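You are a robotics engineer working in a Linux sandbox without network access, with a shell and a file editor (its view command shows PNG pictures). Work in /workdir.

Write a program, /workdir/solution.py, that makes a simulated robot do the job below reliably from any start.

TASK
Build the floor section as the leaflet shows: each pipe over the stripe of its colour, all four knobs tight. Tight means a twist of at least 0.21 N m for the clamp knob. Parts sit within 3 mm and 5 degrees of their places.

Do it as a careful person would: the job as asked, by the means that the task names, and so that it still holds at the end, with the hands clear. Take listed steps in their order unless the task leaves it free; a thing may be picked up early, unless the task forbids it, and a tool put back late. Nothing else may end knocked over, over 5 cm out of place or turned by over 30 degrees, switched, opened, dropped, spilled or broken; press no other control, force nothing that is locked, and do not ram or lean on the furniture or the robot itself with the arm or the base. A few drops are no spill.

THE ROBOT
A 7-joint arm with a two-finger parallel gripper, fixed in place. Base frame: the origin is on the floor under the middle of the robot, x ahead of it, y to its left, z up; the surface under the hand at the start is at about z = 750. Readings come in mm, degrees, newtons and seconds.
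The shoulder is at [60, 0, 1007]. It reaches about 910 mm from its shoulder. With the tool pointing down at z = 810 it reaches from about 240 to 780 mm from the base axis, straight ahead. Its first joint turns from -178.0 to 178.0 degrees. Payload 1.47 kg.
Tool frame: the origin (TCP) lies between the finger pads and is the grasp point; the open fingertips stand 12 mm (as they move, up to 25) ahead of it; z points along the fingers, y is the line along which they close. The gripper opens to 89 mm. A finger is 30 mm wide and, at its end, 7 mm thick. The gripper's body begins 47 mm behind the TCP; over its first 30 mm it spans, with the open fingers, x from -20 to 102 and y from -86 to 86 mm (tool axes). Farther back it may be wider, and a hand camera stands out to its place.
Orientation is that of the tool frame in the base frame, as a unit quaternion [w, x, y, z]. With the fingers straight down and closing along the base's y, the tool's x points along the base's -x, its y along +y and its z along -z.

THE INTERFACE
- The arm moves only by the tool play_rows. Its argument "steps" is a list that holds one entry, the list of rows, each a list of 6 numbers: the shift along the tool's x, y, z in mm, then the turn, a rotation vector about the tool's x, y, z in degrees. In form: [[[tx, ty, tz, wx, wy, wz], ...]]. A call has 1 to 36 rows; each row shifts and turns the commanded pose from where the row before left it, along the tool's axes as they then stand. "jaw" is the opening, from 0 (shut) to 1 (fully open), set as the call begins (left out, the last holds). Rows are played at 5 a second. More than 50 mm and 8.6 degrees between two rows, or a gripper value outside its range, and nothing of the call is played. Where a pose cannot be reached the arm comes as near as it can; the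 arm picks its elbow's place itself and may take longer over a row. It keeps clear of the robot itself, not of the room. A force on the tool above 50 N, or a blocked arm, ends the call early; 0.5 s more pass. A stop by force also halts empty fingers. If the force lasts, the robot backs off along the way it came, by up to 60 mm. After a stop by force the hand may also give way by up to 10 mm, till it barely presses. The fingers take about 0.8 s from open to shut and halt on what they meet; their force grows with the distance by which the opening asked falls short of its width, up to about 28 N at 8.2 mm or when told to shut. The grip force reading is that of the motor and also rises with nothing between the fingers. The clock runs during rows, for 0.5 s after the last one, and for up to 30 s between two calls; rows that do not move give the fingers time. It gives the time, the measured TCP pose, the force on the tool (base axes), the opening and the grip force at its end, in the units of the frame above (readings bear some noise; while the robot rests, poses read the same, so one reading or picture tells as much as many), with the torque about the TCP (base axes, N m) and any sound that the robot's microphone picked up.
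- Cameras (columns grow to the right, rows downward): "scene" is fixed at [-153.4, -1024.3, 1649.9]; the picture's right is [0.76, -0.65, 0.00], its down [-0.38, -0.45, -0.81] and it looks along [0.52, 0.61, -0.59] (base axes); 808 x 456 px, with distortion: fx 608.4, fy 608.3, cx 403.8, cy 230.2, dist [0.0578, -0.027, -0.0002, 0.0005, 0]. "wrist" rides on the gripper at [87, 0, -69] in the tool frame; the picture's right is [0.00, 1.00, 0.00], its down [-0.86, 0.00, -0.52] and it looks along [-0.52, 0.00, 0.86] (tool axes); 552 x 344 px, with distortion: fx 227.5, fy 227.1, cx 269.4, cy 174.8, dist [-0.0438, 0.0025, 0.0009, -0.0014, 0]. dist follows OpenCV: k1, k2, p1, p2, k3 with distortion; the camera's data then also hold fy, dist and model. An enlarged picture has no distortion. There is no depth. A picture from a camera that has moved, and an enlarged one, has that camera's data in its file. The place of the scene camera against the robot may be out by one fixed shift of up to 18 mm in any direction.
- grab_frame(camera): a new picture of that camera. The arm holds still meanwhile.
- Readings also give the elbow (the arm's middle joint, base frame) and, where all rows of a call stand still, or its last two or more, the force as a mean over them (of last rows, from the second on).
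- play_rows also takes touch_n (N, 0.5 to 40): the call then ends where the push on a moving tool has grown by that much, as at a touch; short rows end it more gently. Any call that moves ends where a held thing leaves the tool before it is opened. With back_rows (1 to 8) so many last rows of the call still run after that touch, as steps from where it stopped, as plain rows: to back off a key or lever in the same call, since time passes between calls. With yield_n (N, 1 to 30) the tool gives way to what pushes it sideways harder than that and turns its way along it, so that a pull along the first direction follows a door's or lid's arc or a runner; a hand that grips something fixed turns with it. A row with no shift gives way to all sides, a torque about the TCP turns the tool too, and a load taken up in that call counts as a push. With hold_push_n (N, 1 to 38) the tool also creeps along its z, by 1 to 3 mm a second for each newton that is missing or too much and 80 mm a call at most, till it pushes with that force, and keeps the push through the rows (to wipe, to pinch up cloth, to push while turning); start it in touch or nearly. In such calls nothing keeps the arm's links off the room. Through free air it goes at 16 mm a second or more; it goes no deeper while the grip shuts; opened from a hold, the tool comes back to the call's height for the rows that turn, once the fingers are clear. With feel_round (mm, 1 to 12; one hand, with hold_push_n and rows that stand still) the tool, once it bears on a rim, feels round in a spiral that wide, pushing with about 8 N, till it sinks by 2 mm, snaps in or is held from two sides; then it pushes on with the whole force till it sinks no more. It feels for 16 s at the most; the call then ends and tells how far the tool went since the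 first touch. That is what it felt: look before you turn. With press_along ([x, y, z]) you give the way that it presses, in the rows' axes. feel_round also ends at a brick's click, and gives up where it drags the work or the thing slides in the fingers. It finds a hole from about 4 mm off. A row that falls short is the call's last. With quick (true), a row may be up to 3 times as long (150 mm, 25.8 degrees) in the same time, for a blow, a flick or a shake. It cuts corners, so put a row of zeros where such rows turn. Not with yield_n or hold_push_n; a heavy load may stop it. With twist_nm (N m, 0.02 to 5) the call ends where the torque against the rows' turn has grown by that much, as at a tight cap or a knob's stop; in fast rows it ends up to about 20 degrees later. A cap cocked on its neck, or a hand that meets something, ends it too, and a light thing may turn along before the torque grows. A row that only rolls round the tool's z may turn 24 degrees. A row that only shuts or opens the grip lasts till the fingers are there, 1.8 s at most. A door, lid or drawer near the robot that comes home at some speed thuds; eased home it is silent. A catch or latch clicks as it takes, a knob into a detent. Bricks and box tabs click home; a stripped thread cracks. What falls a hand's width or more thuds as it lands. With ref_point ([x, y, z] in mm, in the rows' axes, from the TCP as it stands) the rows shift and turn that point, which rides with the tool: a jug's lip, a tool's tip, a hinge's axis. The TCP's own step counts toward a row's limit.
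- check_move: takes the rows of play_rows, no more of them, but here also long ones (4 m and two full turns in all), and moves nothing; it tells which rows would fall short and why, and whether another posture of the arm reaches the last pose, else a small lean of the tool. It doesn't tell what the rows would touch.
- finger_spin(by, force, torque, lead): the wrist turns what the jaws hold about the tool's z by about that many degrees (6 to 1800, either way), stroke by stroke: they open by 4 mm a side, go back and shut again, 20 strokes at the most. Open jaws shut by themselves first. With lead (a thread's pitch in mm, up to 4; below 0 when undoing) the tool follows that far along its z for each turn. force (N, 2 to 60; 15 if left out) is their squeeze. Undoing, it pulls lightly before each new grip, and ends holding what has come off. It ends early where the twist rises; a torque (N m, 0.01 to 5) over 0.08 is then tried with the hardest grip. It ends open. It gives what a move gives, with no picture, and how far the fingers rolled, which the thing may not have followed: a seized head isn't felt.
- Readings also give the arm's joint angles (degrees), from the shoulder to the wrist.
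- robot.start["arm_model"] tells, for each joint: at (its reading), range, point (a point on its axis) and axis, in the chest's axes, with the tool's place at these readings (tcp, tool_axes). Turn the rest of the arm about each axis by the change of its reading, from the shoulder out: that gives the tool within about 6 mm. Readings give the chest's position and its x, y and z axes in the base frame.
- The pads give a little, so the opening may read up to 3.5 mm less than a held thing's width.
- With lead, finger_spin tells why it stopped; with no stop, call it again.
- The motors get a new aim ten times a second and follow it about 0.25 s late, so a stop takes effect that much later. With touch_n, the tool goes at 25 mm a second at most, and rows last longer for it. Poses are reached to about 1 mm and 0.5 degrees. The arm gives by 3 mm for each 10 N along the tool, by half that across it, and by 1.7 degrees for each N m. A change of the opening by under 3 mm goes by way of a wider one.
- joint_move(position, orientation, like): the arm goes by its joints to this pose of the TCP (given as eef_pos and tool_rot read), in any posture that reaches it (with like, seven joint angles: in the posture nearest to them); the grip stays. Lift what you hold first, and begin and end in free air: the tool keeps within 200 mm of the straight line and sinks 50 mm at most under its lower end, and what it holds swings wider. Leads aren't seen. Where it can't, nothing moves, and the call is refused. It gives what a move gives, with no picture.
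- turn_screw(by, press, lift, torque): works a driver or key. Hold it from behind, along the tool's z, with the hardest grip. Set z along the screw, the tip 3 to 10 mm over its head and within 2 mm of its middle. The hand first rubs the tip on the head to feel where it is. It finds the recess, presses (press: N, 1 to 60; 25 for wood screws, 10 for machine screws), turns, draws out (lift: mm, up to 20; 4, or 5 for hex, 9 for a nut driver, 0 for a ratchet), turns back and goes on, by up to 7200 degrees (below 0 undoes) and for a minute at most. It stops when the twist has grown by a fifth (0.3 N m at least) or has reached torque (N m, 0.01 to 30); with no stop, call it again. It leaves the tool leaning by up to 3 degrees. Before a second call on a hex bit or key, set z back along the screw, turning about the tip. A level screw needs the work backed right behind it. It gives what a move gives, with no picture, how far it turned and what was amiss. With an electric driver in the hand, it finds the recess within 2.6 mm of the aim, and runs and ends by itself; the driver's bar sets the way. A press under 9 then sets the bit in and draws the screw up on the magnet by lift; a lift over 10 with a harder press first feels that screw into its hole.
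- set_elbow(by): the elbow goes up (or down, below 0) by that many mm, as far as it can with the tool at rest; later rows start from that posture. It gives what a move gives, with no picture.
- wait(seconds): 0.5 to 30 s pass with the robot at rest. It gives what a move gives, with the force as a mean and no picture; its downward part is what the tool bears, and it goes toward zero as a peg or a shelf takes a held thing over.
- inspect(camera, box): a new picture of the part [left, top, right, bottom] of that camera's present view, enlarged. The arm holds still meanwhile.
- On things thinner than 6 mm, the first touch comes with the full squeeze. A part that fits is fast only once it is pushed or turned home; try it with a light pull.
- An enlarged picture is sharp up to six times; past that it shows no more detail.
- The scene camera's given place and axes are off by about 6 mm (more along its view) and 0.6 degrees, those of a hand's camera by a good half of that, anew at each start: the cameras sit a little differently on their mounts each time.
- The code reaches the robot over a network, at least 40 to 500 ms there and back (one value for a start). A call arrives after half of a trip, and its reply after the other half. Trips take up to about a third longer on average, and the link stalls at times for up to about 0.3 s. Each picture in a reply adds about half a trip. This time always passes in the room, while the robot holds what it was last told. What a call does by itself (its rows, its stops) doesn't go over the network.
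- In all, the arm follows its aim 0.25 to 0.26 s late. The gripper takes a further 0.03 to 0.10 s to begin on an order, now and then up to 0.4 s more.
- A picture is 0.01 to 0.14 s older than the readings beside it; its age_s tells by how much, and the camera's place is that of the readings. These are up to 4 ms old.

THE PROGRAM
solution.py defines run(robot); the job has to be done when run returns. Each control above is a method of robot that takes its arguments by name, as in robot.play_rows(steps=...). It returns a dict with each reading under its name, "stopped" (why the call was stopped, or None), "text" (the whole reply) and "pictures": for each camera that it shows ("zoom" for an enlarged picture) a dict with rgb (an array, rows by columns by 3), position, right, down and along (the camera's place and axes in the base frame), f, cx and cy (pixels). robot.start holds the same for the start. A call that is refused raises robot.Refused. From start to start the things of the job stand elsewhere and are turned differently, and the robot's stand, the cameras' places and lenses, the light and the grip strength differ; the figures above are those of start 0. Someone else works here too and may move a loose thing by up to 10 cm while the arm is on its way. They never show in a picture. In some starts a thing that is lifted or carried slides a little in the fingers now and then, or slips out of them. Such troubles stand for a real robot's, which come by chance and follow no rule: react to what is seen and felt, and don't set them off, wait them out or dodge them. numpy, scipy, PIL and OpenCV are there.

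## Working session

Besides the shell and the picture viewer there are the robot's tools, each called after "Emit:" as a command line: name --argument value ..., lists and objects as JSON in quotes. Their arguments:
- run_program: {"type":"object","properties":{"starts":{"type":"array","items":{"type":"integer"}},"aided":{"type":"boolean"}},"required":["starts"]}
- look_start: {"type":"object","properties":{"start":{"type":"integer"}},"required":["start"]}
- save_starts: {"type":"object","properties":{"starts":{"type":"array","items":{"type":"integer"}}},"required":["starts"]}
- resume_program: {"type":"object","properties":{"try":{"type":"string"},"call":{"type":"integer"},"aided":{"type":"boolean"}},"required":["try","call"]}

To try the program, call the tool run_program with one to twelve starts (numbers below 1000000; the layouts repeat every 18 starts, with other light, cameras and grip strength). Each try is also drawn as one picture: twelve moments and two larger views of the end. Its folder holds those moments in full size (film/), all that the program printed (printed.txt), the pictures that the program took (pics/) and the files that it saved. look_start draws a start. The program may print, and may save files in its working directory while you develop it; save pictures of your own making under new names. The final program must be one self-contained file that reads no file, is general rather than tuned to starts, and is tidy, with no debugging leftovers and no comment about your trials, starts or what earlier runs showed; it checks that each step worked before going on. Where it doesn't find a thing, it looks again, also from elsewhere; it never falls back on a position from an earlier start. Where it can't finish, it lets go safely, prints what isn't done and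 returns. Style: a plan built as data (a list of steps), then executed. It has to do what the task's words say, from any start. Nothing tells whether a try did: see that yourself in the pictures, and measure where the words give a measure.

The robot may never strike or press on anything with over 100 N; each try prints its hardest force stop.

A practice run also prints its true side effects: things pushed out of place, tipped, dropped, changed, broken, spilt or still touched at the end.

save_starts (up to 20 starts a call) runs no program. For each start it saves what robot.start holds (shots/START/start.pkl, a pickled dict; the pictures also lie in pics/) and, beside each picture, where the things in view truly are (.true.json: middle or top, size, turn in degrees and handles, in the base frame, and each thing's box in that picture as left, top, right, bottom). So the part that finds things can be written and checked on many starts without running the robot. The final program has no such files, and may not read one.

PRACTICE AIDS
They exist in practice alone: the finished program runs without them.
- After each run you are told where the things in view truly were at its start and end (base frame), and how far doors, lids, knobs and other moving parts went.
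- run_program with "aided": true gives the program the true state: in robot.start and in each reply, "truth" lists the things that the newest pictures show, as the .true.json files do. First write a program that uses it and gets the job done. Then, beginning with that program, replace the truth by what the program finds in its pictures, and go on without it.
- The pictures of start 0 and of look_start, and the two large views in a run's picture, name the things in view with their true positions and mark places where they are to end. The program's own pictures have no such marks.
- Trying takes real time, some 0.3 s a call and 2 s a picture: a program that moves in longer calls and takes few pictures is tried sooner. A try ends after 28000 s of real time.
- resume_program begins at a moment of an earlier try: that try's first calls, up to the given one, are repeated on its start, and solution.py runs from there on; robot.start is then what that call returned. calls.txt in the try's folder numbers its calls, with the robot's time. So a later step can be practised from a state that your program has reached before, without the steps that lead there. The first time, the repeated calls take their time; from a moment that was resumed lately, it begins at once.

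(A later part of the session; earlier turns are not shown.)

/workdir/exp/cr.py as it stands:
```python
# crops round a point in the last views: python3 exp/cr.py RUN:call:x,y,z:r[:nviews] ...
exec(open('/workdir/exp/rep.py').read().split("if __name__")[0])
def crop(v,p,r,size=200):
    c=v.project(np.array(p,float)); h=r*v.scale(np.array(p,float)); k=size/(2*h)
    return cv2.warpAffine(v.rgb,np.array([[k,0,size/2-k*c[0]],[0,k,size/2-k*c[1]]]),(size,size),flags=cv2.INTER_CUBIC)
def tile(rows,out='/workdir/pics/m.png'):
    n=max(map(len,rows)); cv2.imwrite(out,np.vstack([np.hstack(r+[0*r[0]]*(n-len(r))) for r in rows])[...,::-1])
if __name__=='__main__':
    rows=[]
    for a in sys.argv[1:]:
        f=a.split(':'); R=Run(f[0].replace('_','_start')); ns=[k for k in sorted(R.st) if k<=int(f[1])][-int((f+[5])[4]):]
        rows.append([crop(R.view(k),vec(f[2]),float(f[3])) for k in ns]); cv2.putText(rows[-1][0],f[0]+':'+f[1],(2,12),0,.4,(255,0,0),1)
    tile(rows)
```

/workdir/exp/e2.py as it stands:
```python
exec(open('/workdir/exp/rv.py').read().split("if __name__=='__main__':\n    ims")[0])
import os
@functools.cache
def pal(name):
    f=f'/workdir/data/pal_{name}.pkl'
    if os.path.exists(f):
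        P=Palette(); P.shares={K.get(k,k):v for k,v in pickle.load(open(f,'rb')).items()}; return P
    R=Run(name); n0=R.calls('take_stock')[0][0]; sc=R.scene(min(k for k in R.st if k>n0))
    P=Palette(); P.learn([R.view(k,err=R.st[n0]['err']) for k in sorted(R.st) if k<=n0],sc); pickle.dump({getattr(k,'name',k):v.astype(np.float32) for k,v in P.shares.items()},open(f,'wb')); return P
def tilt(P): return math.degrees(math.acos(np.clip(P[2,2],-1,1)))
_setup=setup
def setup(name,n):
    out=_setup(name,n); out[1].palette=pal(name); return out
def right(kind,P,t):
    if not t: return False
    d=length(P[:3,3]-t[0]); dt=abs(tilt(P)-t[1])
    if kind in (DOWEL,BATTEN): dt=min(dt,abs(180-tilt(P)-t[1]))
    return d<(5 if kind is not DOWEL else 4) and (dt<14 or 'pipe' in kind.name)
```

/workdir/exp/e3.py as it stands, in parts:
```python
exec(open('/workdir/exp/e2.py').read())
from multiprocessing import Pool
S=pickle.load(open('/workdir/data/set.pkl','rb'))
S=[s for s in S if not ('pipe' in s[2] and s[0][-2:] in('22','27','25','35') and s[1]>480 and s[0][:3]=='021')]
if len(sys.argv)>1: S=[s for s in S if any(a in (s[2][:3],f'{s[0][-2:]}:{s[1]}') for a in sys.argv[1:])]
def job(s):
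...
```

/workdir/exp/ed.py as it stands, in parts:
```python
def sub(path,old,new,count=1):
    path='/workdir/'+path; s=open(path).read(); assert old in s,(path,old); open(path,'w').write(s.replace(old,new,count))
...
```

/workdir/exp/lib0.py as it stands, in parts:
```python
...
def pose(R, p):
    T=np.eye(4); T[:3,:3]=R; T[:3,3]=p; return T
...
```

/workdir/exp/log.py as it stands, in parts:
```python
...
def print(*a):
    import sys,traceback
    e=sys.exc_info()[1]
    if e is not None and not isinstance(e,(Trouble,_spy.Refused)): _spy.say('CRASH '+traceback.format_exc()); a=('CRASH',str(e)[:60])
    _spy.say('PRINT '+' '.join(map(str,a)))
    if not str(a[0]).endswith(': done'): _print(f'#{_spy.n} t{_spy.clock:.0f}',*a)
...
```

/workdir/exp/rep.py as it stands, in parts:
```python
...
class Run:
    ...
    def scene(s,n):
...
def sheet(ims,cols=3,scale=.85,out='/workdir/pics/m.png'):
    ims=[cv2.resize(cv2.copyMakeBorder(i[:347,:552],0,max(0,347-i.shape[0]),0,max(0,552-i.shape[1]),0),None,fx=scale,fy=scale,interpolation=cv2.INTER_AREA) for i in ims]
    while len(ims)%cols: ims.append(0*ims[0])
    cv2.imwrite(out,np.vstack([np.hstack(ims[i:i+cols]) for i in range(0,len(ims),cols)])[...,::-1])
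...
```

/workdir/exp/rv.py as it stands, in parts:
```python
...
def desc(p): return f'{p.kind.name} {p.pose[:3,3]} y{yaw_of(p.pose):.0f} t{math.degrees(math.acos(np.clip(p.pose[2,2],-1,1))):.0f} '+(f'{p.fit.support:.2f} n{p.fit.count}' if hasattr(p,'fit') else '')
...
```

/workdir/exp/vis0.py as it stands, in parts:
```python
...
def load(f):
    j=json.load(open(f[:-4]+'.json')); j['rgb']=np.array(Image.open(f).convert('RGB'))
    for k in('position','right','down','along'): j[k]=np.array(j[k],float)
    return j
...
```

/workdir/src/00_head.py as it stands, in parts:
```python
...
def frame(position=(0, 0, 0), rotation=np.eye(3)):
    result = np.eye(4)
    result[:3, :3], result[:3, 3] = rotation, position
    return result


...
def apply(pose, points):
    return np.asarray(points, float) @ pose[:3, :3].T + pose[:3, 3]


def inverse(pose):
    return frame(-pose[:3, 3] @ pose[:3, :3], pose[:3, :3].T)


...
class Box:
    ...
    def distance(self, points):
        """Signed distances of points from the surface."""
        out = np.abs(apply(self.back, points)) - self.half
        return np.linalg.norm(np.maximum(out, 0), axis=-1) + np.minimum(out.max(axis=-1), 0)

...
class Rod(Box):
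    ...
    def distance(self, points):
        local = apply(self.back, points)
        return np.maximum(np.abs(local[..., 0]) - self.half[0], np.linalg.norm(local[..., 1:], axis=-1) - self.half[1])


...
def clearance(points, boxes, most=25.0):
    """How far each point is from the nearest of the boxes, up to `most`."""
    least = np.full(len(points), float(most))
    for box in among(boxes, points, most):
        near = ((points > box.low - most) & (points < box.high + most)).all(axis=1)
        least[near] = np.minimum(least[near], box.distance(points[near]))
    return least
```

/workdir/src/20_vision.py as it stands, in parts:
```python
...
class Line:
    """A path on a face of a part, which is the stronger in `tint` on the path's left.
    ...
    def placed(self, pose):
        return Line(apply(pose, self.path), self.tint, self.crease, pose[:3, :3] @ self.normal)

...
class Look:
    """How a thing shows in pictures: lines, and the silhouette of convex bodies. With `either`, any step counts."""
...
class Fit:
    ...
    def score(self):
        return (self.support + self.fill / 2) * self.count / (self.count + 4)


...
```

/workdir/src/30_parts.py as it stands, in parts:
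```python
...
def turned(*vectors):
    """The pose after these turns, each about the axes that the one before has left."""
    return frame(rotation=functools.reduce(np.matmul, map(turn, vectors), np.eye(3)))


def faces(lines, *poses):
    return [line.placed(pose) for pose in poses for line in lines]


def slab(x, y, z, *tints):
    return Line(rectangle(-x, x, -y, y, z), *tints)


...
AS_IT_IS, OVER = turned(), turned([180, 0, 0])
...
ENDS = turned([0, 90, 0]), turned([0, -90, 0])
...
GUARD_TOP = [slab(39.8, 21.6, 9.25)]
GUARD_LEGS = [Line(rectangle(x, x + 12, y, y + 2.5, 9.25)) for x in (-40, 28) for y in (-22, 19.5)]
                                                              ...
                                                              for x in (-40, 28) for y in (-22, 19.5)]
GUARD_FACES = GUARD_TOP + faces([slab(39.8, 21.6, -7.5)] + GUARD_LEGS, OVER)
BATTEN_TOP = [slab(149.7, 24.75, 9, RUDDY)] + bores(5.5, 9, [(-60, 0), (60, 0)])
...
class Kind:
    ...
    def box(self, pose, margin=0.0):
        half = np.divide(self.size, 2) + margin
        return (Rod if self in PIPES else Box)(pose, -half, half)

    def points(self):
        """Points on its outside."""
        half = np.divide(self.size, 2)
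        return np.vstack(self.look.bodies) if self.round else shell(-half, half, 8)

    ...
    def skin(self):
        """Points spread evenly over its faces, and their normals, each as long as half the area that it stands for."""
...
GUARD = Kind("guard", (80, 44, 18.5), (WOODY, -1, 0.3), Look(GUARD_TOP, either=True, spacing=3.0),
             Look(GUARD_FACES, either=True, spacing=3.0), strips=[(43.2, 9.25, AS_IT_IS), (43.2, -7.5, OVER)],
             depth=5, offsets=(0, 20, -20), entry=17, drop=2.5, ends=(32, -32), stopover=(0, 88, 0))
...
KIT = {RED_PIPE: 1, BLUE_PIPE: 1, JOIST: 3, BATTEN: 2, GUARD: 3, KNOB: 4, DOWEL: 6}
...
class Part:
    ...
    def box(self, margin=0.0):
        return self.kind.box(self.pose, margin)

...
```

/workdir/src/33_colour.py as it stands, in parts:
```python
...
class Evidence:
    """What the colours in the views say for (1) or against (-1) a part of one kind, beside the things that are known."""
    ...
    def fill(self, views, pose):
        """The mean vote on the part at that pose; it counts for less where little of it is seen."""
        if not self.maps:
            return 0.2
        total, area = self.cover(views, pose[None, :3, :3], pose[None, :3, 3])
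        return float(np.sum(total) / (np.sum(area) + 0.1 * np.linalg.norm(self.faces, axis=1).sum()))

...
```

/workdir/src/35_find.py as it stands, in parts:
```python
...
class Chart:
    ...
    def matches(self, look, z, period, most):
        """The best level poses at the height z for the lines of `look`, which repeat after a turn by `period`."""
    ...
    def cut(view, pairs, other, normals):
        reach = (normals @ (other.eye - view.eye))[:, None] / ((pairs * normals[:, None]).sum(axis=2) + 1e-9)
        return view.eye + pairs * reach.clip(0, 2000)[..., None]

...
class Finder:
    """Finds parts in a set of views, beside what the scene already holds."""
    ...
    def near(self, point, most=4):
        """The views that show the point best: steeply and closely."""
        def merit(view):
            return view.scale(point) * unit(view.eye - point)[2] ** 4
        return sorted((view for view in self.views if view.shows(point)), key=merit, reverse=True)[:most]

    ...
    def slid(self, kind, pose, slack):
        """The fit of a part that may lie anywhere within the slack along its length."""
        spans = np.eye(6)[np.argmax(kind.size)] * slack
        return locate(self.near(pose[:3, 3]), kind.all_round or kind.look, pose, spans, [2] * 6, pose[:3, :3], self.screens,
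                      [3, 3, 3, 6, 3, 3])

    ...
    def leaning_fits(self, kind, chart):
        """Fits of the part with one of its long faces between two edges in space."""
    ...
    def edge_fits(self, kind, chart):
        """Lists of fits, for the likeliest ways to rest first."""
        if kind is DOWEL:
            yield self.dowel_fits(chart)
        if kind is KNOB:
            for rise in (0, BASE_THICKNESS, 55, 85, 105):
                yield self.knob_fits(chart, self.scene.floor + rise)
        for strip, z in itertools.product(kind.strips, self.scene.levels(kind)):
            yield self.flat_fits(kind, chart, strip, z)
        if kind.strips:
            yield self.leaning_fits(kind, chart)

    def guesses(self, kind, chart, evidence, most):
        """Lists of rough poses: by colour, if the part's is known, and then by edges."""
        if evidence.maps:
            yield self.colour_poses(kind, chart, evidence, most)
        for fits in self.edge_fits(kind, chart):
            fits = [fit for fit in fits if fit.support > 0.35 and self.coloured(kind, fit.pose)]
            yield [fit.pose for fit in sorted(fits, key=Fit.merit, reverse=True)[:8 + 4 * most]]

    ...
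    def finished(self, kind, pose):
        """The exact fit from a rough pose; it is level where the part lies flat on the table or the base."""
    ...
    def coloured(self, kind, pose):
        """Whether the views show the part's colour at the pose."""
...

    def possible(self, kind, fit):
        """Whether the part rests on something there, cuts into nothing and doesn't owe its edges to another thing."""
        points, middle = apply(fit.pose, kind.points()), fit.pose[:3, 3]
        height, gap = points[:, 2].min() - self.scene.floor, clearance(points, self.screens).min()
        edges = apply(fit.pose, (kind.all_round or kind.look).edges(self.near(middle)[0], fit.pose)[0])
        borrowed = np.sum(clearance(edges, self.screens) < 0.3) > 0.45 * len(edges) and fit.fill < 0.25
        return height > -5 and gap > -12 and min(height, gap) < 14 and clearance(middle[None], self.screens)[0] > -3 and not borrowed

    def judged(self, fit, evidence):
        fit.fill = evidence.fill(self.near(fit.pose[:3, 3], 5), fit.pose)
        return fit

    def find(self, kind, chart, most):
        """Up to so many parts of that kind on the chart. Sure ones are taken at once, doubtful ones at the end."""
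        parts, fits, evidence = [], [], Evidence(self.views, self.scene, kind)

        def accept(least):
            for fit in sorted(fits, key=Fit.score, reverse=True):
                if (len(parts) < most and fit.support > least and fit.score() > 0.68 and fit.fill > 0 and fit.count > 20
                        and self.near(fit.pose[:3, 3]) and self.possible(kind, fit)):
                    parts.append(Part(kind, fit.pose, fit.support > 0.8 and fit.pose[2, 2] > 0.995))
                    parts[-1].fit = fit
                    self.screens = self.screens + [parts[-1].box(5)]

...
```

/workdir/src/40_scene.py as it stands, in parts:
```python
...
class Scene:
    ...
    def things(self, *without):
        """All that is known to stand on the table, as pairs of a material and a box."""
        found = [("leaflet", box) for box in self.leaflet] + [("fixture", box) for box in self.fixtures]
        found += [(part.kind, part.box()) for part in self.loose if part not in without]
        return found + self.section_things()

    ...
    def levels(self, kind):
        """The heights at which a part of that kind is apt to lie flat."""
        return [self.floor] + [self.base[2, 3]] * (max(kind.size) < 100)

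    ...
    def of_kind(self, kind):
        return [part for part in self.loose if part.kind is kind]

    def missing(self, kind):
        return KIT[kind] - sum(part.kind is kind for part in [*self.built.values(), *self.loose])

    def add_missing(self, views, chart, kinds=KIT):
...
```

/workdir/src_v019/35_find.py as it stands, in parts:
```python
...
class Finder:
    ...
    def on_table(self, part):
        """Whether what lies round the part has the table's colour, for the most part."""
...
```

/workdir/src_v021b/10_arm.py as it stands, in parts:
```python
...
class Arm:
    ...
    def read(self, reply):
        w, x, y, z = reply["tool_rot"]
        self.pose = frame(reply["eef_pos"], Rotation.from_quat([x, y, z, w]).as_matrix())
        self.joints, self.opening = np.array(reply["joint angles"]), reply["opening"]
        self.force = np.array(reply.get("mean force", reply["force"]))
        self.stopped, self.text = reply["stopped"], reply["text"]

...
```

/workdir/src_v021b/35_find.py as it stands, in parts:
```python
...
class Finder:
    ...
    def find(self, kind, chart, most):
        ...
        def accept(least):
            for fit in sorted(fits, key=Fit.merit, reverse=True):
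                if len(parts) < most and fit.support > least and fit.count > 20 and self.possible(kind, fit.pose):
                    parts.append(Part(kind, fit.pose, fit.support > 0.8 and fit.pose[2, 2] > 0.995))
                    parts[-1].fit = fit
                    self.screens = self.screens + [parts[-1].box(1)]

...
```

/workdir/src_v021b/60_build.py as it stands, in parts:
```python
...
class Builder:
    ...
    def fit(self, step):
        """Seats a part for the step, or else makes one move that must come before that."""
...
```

```bash
cd /workdir && cat > exp/e5.py <<'EOF'
exec(open('/workdir/exp/e2.py').read())
S=pickle.load(open('/workdir/data/set.pkl','rb'))
S=[s for s in S if f'{s[0][-2:]}:{s[1]}' in sys.argv[1:] and s[3]]
for name,n,k,t in S:
    kind=K[k]; R,sc,views,chart=setup(name,n); F=Finder(views,sc); F.find(kind,chart,1); F0=Finder(views,sc)
    print(name,n,k,t,'chart',(chart.low+chart.high)/2,chart.high-chart.low,'missing',[k.name for k in KIT if sc.missing(k)],'local',apply(inverse(sc.base),t[0]))
    f=max([f for f in F.fits if right(kind,f.pose,t)],key=Fit.score,default=None)
    if f:
        pts=apply(f.pose,kind.points()); print('   height',pts[:,2].min()-sc.floor,[(getattr(m,'name',m),round(b.distance(pts).min(),1),round(float(b.distance(f.pose[:3,3])),1)) for m,b in sc.things() if b.distance(pts).min()<14])
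EOF
OMP_NUM_THREADS=1 python3 exp/e5.py 22:686 22:301 35:463 32:671 32:237 32:462 32:754 33:102 24:984 27:459 31:783
```

```text
021_start22 301 red pipe ([237.0, -80.0, 767.0], 173, -49.0) chart [ 295.1 -123.1] [496. 496.] missing ['red pipe'] local [ 143.1 -191.2   -9.2]
   height -10.466433056921232 [('fixture', np.float64(0.7), 17.8), ('batten', np.float64(-1.5), 66.6), ('batten', np.float64(7.7), 160.2), ('blue pipe', np.float64(12.2), 50.7)]
021_start22 686 guard ([428.0, 189.0, 832.0], 0, -90.0) chart [428.4 189.4] [330. 330.] missing ['blue pipe', 'guard'] local [-125.2    1.    55.8]
   height 71.45845063148045 [('joist', np.float64(-17.3), -8.0), ('batten', np.float64(1.1), 41.9), ('batten', np.float64(4.1), 44.8), ('red pipe', np.float64(-5.0), 10.5)]
021_start24 984 guard ([378.0, -448.0, 759.0], 0, 160.0) chart [ 400.4 -310.6] [496. 496.] missing ['guard', 'dowel'] local [ 488.8 -101.5  -17.1]
021_start27 459 guard ([519.0, 102.0, 816.0], 90, 86.0) chart [457.6 104.6] [496. 496.] missing ['guard'] local [46.8 50.9 39.7]
021_start31 783 joist ([600.0, 360.0, 843.0], 90, 105.0) chart [447.3 328.9] [496. 496.] missing ['joist', 'guard'] local [-323.8   97.9   66.9]
021_start31 783 guard ([471.0, 307.0, 759.0], 0, -66.0) chart [447.3 328.9] [496. 496.] missing ['joist', 'guard'] local [-276.6  -33.3  -17.1]
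   height 0.0 []
021_start32 237 dowel ([462.0, 185.0, 833.0], 0, -31.0) chart [293.5 416.5] [496. 496.] missing ['dowel'] local [-235.3  -18.2   56.9]
021_start32 462 dowel ([443.0, 186.0, 818.0], 90, -78.0) chart [477.9  39.6] [420. 420.] missing ['dowel'] local [-236.   -36.6   41.9]
021_start32 671 joist ([474.0, 172.0, 781.0], 0, -89.0) chart [466.  187.1] [394. 394.] missing ['joist', 'dowel'] local [-222.2   -5.8    4.9]
   height 0.0 []
021_start32 671 dowel ([443.0, 186.0, 818.0], 90, -78.0) chart [466.  187.1] [394. 394.] missing ['joist', 'dowel'] local [-235.8  -37.    41.9]
   height 62.209068905626054 []
021_start32 754 red pipe ([239.0, -51.0, 766.0], 15, -91.0) chart [240.3 -49. ] [496. 496.] missing ['red pipe', 'dowel'] local [   3.8 -237.7  -10.1]
   height 7.9496014212478485 [('fixture', np.float64(10.1), 21.1), ('fixture', np.float64(2.1), 100.5), ('fixture', np.float64(1.4), 100.4), ('fixture', np.float64(2.5), 104.5), ('fixture', np.float64(1.0), 104.4)]
021_start32 754 dowel ([446.0, 81.0, 844.0], 90, -90.0) chart [240.3 -49. ] [496. 496.] missing ['red pipe', 'dowel'] local [-130.8  -32.3   67.9]
021_start33 102 dowel ([49.0, 235.0, 5.0], 90, -71.0) chart [236.4 267.5] [496. 496.] missing ['dowel'] local [-194.8 -387.6 -771.1]
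021_start35 463 red pipe ([519.0, 52.0, 830.0], 15, -93.0) chart [541.5 137.6] [420. 420.] missing ['red pipe'] local [ -3.4 -18.4  53.9]
   height 72.39060579418947 [('guard', np.float64(-7.9), 99.0), ('guard', np.float64(-7.8), -7.8), ('guard', np.float64(-7.7), 107.1), ('joist', np.float64(-16.4), 102.0), ('joist', np.float64(-15.4), -8.5), ('joist', np.float64(-16.6), 109.8)]
```

```bash
cd /workdir && cat > /tmp/e.py <<'EOF'
exec(open('/workdir/exp/ed.py').read())
cut('src/35_find.py','    def possible(self','    def judged(self','''    def possible(self, kind, fit):
        """Whether the part rests on something there, cuts into nothing and doesn't owe its edges to another thing."""
        points, middle = apply(fit.pose, kind.points()), fit.pose[:3, 3]
        height, gap = points[:, 2].min() - self.scene.floor, clearance(points, self.screens).min()
        edges = apply(fit.pose, (kind.all_round or kind.look).edges(self.near(middle)[0], fit.pose)[0])
        borrowed = np.sum(clearance(edges, self.screens) < 0.3) > 0.45 * len(edges) and fit.fill < 0.25
        return height > -5 and gap > -12 and min(height, gap) < 14 and clearance(middle[None], self.screens)[0] > 0 and not borrowed

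    def credible(self, kind, fit, others):
        """Whether the fit is good enough, and is not one of those other parts once more."""
        if fit.score() < 0.68 or fit.fill <= 0 or fit.count <= 20 or not self.near(fit.pose[:3, 3]):
            return False
        shared = np.mean(clearance(apply(fit.pose, kind.skin[0]), [part.box() for part in others]) < 1.5)
        return shared < 0.4 and ((fit.support > 0.8 and fit.fill > 0.25) or self.possible(kind, fit))

''')
sub('src/35_find.py','''                if (len(parts) < most and fit.support > least and fit.score() > 0.68 and fit.fill > 0 and fit.count > 20
                        and self.near(fit.pose[:3, 3]) and self.possible(kind, fit)):''','''                if len(parts) < most and fit.support > least and self.credible(kind, fit, self.scene.placed(kind) + parts):''')
sub('src/35_find.py','parts[-1].box(5)','parts[-1].box(1)')
sub('src/40_scene.py','''    def missing(self, kind):
        return KIT[kind] - sum(part.kind is kind for part in [*self.built.values(), *self.loose])
''','''    def placed(self, kind):
        """All known parts of that kind, loose or built, with their poses in the room."""
        return self.of_kind(kind) + [Part(kind, self.base @ part.pose) for part in self.built.values() if part.kind is kind]

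    def missing(self, kind):
        return KIT[kind] - len(self.placed(kind))
''')
EOF
python3 /tmp/e.py; python3 exp/cr.py 021_24:984:378,-448,759:80 021_27:459:519,102,816:70 021_31:783:600,360,843:130 021_32:462:443,186,818:50
```

```text
(no output)
```

View /workdir/pics/m.png

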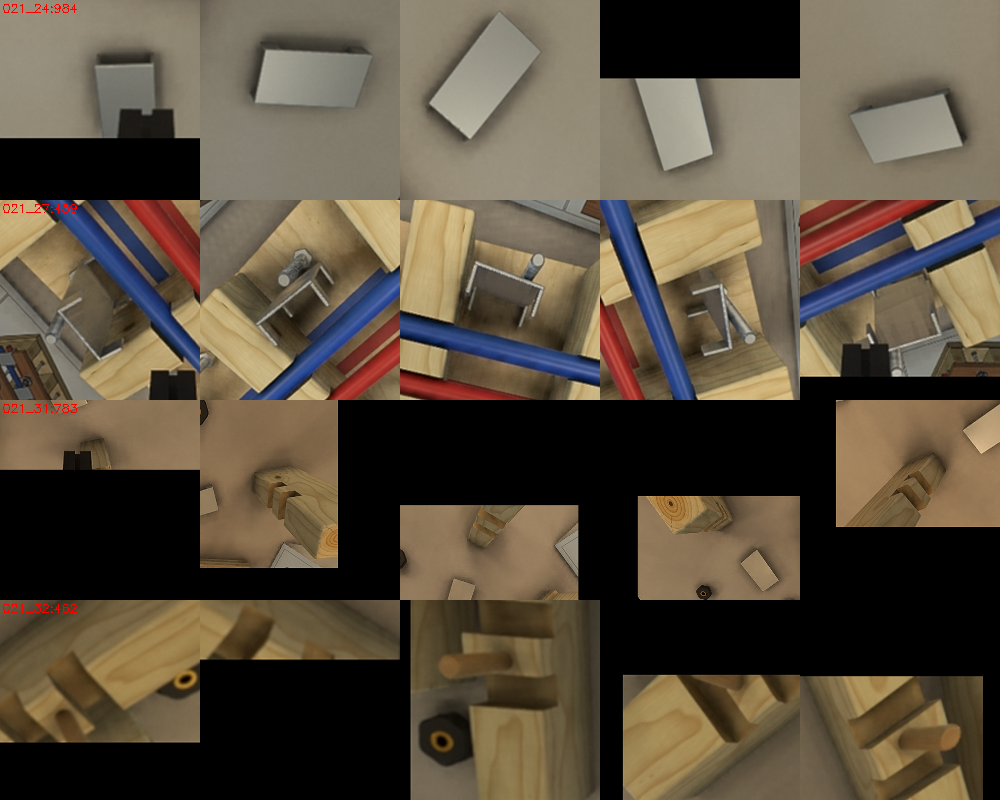

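```bash
cd /workdir && cat > /tmp/t.py <<'EOF'
exec(open('/workdir/exp/e2.py').read())
R,sc,views,chart=setup('021_start24',984); F=Finder(views,sc); ps=F.find(GUARD,chart,1); print([desc(p) for p in ps]); print([desc(p) for p in sc.loose])
for f in sorted(F.fits,key=Fit.score,reverse=True)[:5]: print(f.pose[:3,3],f.support,f.fill,f.count)
R,sc,views,chart=setup('021_start27',459); ev=Evidence(views,sc,GUARD); F=Finder(views,sc)
for yaw in range(0,360,10):
    P=frame([519,102,816])@turned([0,0,yaw],[0,90,0]); f=F.finished(GUARD,P); print(yaw,round(f.support,2),f.count,round(ev.fill(views,f.pose),2),f.pose[:3,3],end=' | ')
ims=[]
for v in views: ims+=[v.rgb, cv2.resize((ev.maps[v][...,:1]*127+128).astype(np.uint8).repeat(3,2),v.rgb.shape[1::-1])]
sheet(ims,4,.6)
EOF
OMP_NUM_THREADS=1 python3 /tmp/t.py
```

```text
[]
['batten [ 441.4 -313.6  759.1] y177 t0 ', 'batten [ 392.8 -216.5  759.1] y180 t0 ', 'guard [ 617.3 -429.8  759.3] y29 t0 ', 'guard [ 399.9 -445.   759.3] y100 t0 ', 'knob [418.3 422.6 762. ] y-8 t0 ', 'knob [321.7 260.5 760.1] y3 t0 ', 'knob [580.5 414.7 760.1] y26 t0 ', 'knob [641.1 412.4 760.1] y-15 t0 ']
[ 436.3 -275.7  753.2] 0.7987804878048781 0.07729610681551663 328
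[ 436.9 -268.3  768.1] 0.8278688524590164 -0.00619992723684281 488
[ 400.1 -445.2  775.1] 0.7198177676537585 -0.05949201261288649 439
[ 609.6 -424.2  784.9] 0.6575342465753424 -0.06660305649542447 73
[ 436.8 -267.8  766.7] 0.5823170731707317 -0.029902675548356992 328
0 0.66 102 -0.57 [518.9 100.8 816.3] | 10 0.46 119 -0.59 [519.7 101.5 816.3] | 20 0.46 104 -0.71 [516.7  98.9 816.3] | 30 0.43 72 -0.69 [519.7 101.8 816.2] | 40 0.41 69 -0.71 [517.3 105.3 816.3] | 50 0.34 90 -0.72 [520.6 103.1 816.3] | 60 0.37 201 -0.75 [514.3  98.3 816.3] | 70 0.36 229 -0.74 [513.4  98.9 816.3] | 80 0.32 202 -0.75 [514.9 102.  816.3] | 90 0.34 211 -0.75 [514.9 102.3 816.3] | 100 0.49 127 -0.76 [517.  103.1 814.9] | 110 0.41 160 -0.76 [517.1 106.1 816.3] | 120 0.42 175 -0.75 [515.8 104.6 816.3] | 130 0.5 162 -0.75 [516.8 104.4 816.3] | 140 0.52 117 -0.74 [516.  102.4 814.5] | 150 0.48 118 -0.72 [519.4 103.6 815. ] | 160 0.31 89 -0.71 [516.9 102.4 816.3] | 170 0.31 76 -0.77 [516.8  98.5 816.3] | 180 0.3 50 -0.73 [516.  103.5 816.3] | 190 0.27 49 -0.7 [515.1 102.3 816.3] | 200 0.33 50 -0.79 [518.9 106.6 816.3] | 210 0.58 55 -0.76 [520.6 100.9 816.3] | 220 0.47 105 -0.76 [522.1 102.9 816.3] | 230 0.48 156 -0.76 [515.5 100.  816.3] | 240 0.54 156 -0.71 [516.6  99.4 816.3] | 250 0.46 121 -0.71 [516.7 101.9 816.3] | 260 0.49 131 -0.68 [516.3 101.1 816.3] | 270 0.41 173 -0.69 [515.6 102.9 816.3] | 280 0.46 176 -0.69 [515.1 101.8 816.3] | 290 0.41 190 -0.67 [515.7  99.2 816.3] | 300 0.36 177 -0.66 [516.9  99.9 816.3] | 310 0.29 136 -0.65 [517.2 104.2 816.3] | 320 0.38 157 -0.67 [519.8 105.6 816.3] | 330 0.32 231 -0.61 [516.2 101.2 816.3] | 340 0.49 150 -0.55 [519.6 100.6 816.3] | 350 0.7 102 -0.54 [520.6 101.6 816.3] | 
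```

```bash
cd /workdir && cat > /tmp/e.py <<'EOF'
exec(open('/workdir/exp/ed.py').read())
sub('src/30_parts.py','''GUARD_FACES = GUARD_TOP + faces([slab(39.8, 21.6, -7.5)] + GUARD_LEGS, OVER)''','''GUARD_END = Line(np.array([[x, y, 40] for x, y in [(-9.25, -22), (9.25, -22), (9.25, -19.5), (-6.75, -19.5), (-6.75, 19.5),
                                                   (9.25, 19.5), (9.25, 22), (-9.25, 22), (-9.25, -22)]]))
GUARD_FACES = (GUARD_TOP + faces([slab(39.8, 21.6, -7.5)] + GUARD_LEGS, OVER)
               + faces([GUARD_END], ENDS[0], turned([0, 0, 180]) @ ENDS[0]))''')
sub('src/35_find.py','''        if kind.strips:
            yield self.leaning_fits(kind, chart)
''','''        if kind.strips:
            yield self.leaning_fits(kind, chart)
        if kind is GUARD:
            yield [self.slid(kind, pose @ frame([0, 0, -40]) @ ENDS[1], 2) for z in self.scene.levels(kind)
                   for pose in chart.matches(Look([GUARD_END], spacing=2.0), z + 80, 360, 6)]
''')
sub('src/33_colour.py','''        if not self.maps:
            return 0.2
''','''        if not self.maps or (self.kind is GUARD and abs(pose[2, 2]) < 0.3):  # steep metal mirrors what stands round it
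            return 0.2
''')
sub('src/35_find.py','if fit.support > 0.35 and self.coloured(kind, fit.pose)]','if fit.support > 0.35 and (kind is GUARD or self.coloured(kind, fit.pose))]')
EOF
python3 /tmp/e.py; OMP_NUM_THREADS=1 timeout 570 python3 exp/e3.py gua red blu
```

```text
gua 22:620 none +- GOT 0.82/0.20 [437.  -1. 814.] t85 d-1
gua 22:642 none +- GOT 0.66/0.20 [439. 108. 793.] t89 d-1
gua 24:984 t0 +- nothing
gua 24:1203 t180 +0.82/0.67 GOT 0.84/0.73! [ 441. -440.  742.] t2 d17
gua 24:1213 t180 +0.80/0.77 GOT 0.81/0.82! [ 441. -440.  742.] t1 d17
gua 24:1262 t180 +0.79/0.80 GOT 0.83/0.83! [ 420. -439.  742.] t1 d17
gua 24:1311 t180 +0.79/0.80 GOT 0.80/0.84! [ 381. -440.  742.] t2 d17
gua 24:1335 none +- GOT 0.81/0.86! [ 362. -441.  742.] t1 d-1
gua 24:1360 t180 +0.81/0.80 GOT 0.82/0.85! [ 340. -440.  742.] t1 d17
gua 27:469 t90 +- GOT 0.60/0.20 [488. 130. 869.] t104 d67
gua 27:490 t90 +- GOT 0.88/0.20 [467.  88. 862.] t80 d71
38 27 4.743640397724352
```

```bash
cd /workdir && cat > /tmp/e.py <<'EOF'
exec(open('/workdir/exp/ed.py').read())
sub('src/33_colour.py','abs(pose[2, 2]) < 0.3):  # steep metal mirrors what stands round it','abs(pose[2, 0]) > 0.98):  # on end, it mirrors what stands round it')
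cut('src/35_find.py','    def possible(self','    def judged(self','''    def possible(self, kind, fit):
        """Whether the part rests on something there, cuts into nothing and doesn't owe its edges to another thing."""
        points, middle = apply(fit.pose, kind.points()), fit.pose[:3, 3]
        height, gap = points[:, 2].min() - self.scene.floor, clearance(points, self.screens).min()
        if fit.support > 0.8 and fit.fill > 0.25:
            return points[self.scene.on_table(points), 2].min(initial=middle[2]) > self.scene.floor - 5
        edges = apply(fit.pose, (kind.all_round or kind.look).edges(self.near(middle)[0], fit.pose)[0])
        borrowed = np.sum(clearance(edges, self.screens) < 0.3) > 0.45 * len(edges) and fit.fill < 0.25
        return height > -5 and gap > -12 and min(height, gap) < 14 and clearance(middle[None], self.screens)[0] > 0 and not borrowed

    def credible(self, kind, fit, others):
        """Whether the fit is good enough, and is not one of those other parts once more."""
        if fit.score() < 0.68 or fit.fill <= 0 or fit.count <= 20 or not self.near(fit.pose[:3, 3]):
            return False
        shared = np.mean(clearance(apply(fit.pose, kind.skin[0]), [part.box() for part in others]) < 1.5)
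        return shared < 0.4 and self.possible(kind, fit)

''')
EOF
python3 /tmp/e.py; OMP_NUM_THREADS=1 timeout 570 python3 exp/e3.py gua; python3 exp/cr.py 021_27:469:519,102,816:70 021_27:490:519,102,816:70 021_22:620:437,-1,814:70 021_22:642:439,108,793:70
```

```text
gua 22:642 none +- GOT 0.66/0.20 [439. 108. 793.] t89 d-1
gua 24:984 t0 +- nothing
gua 24:1335 none +- GOT 0.81/0.82 [ 362. -441.  759.] t180 d-1
gua 27:469 t90 +- nothing
26 22 5.8015254369148845
```

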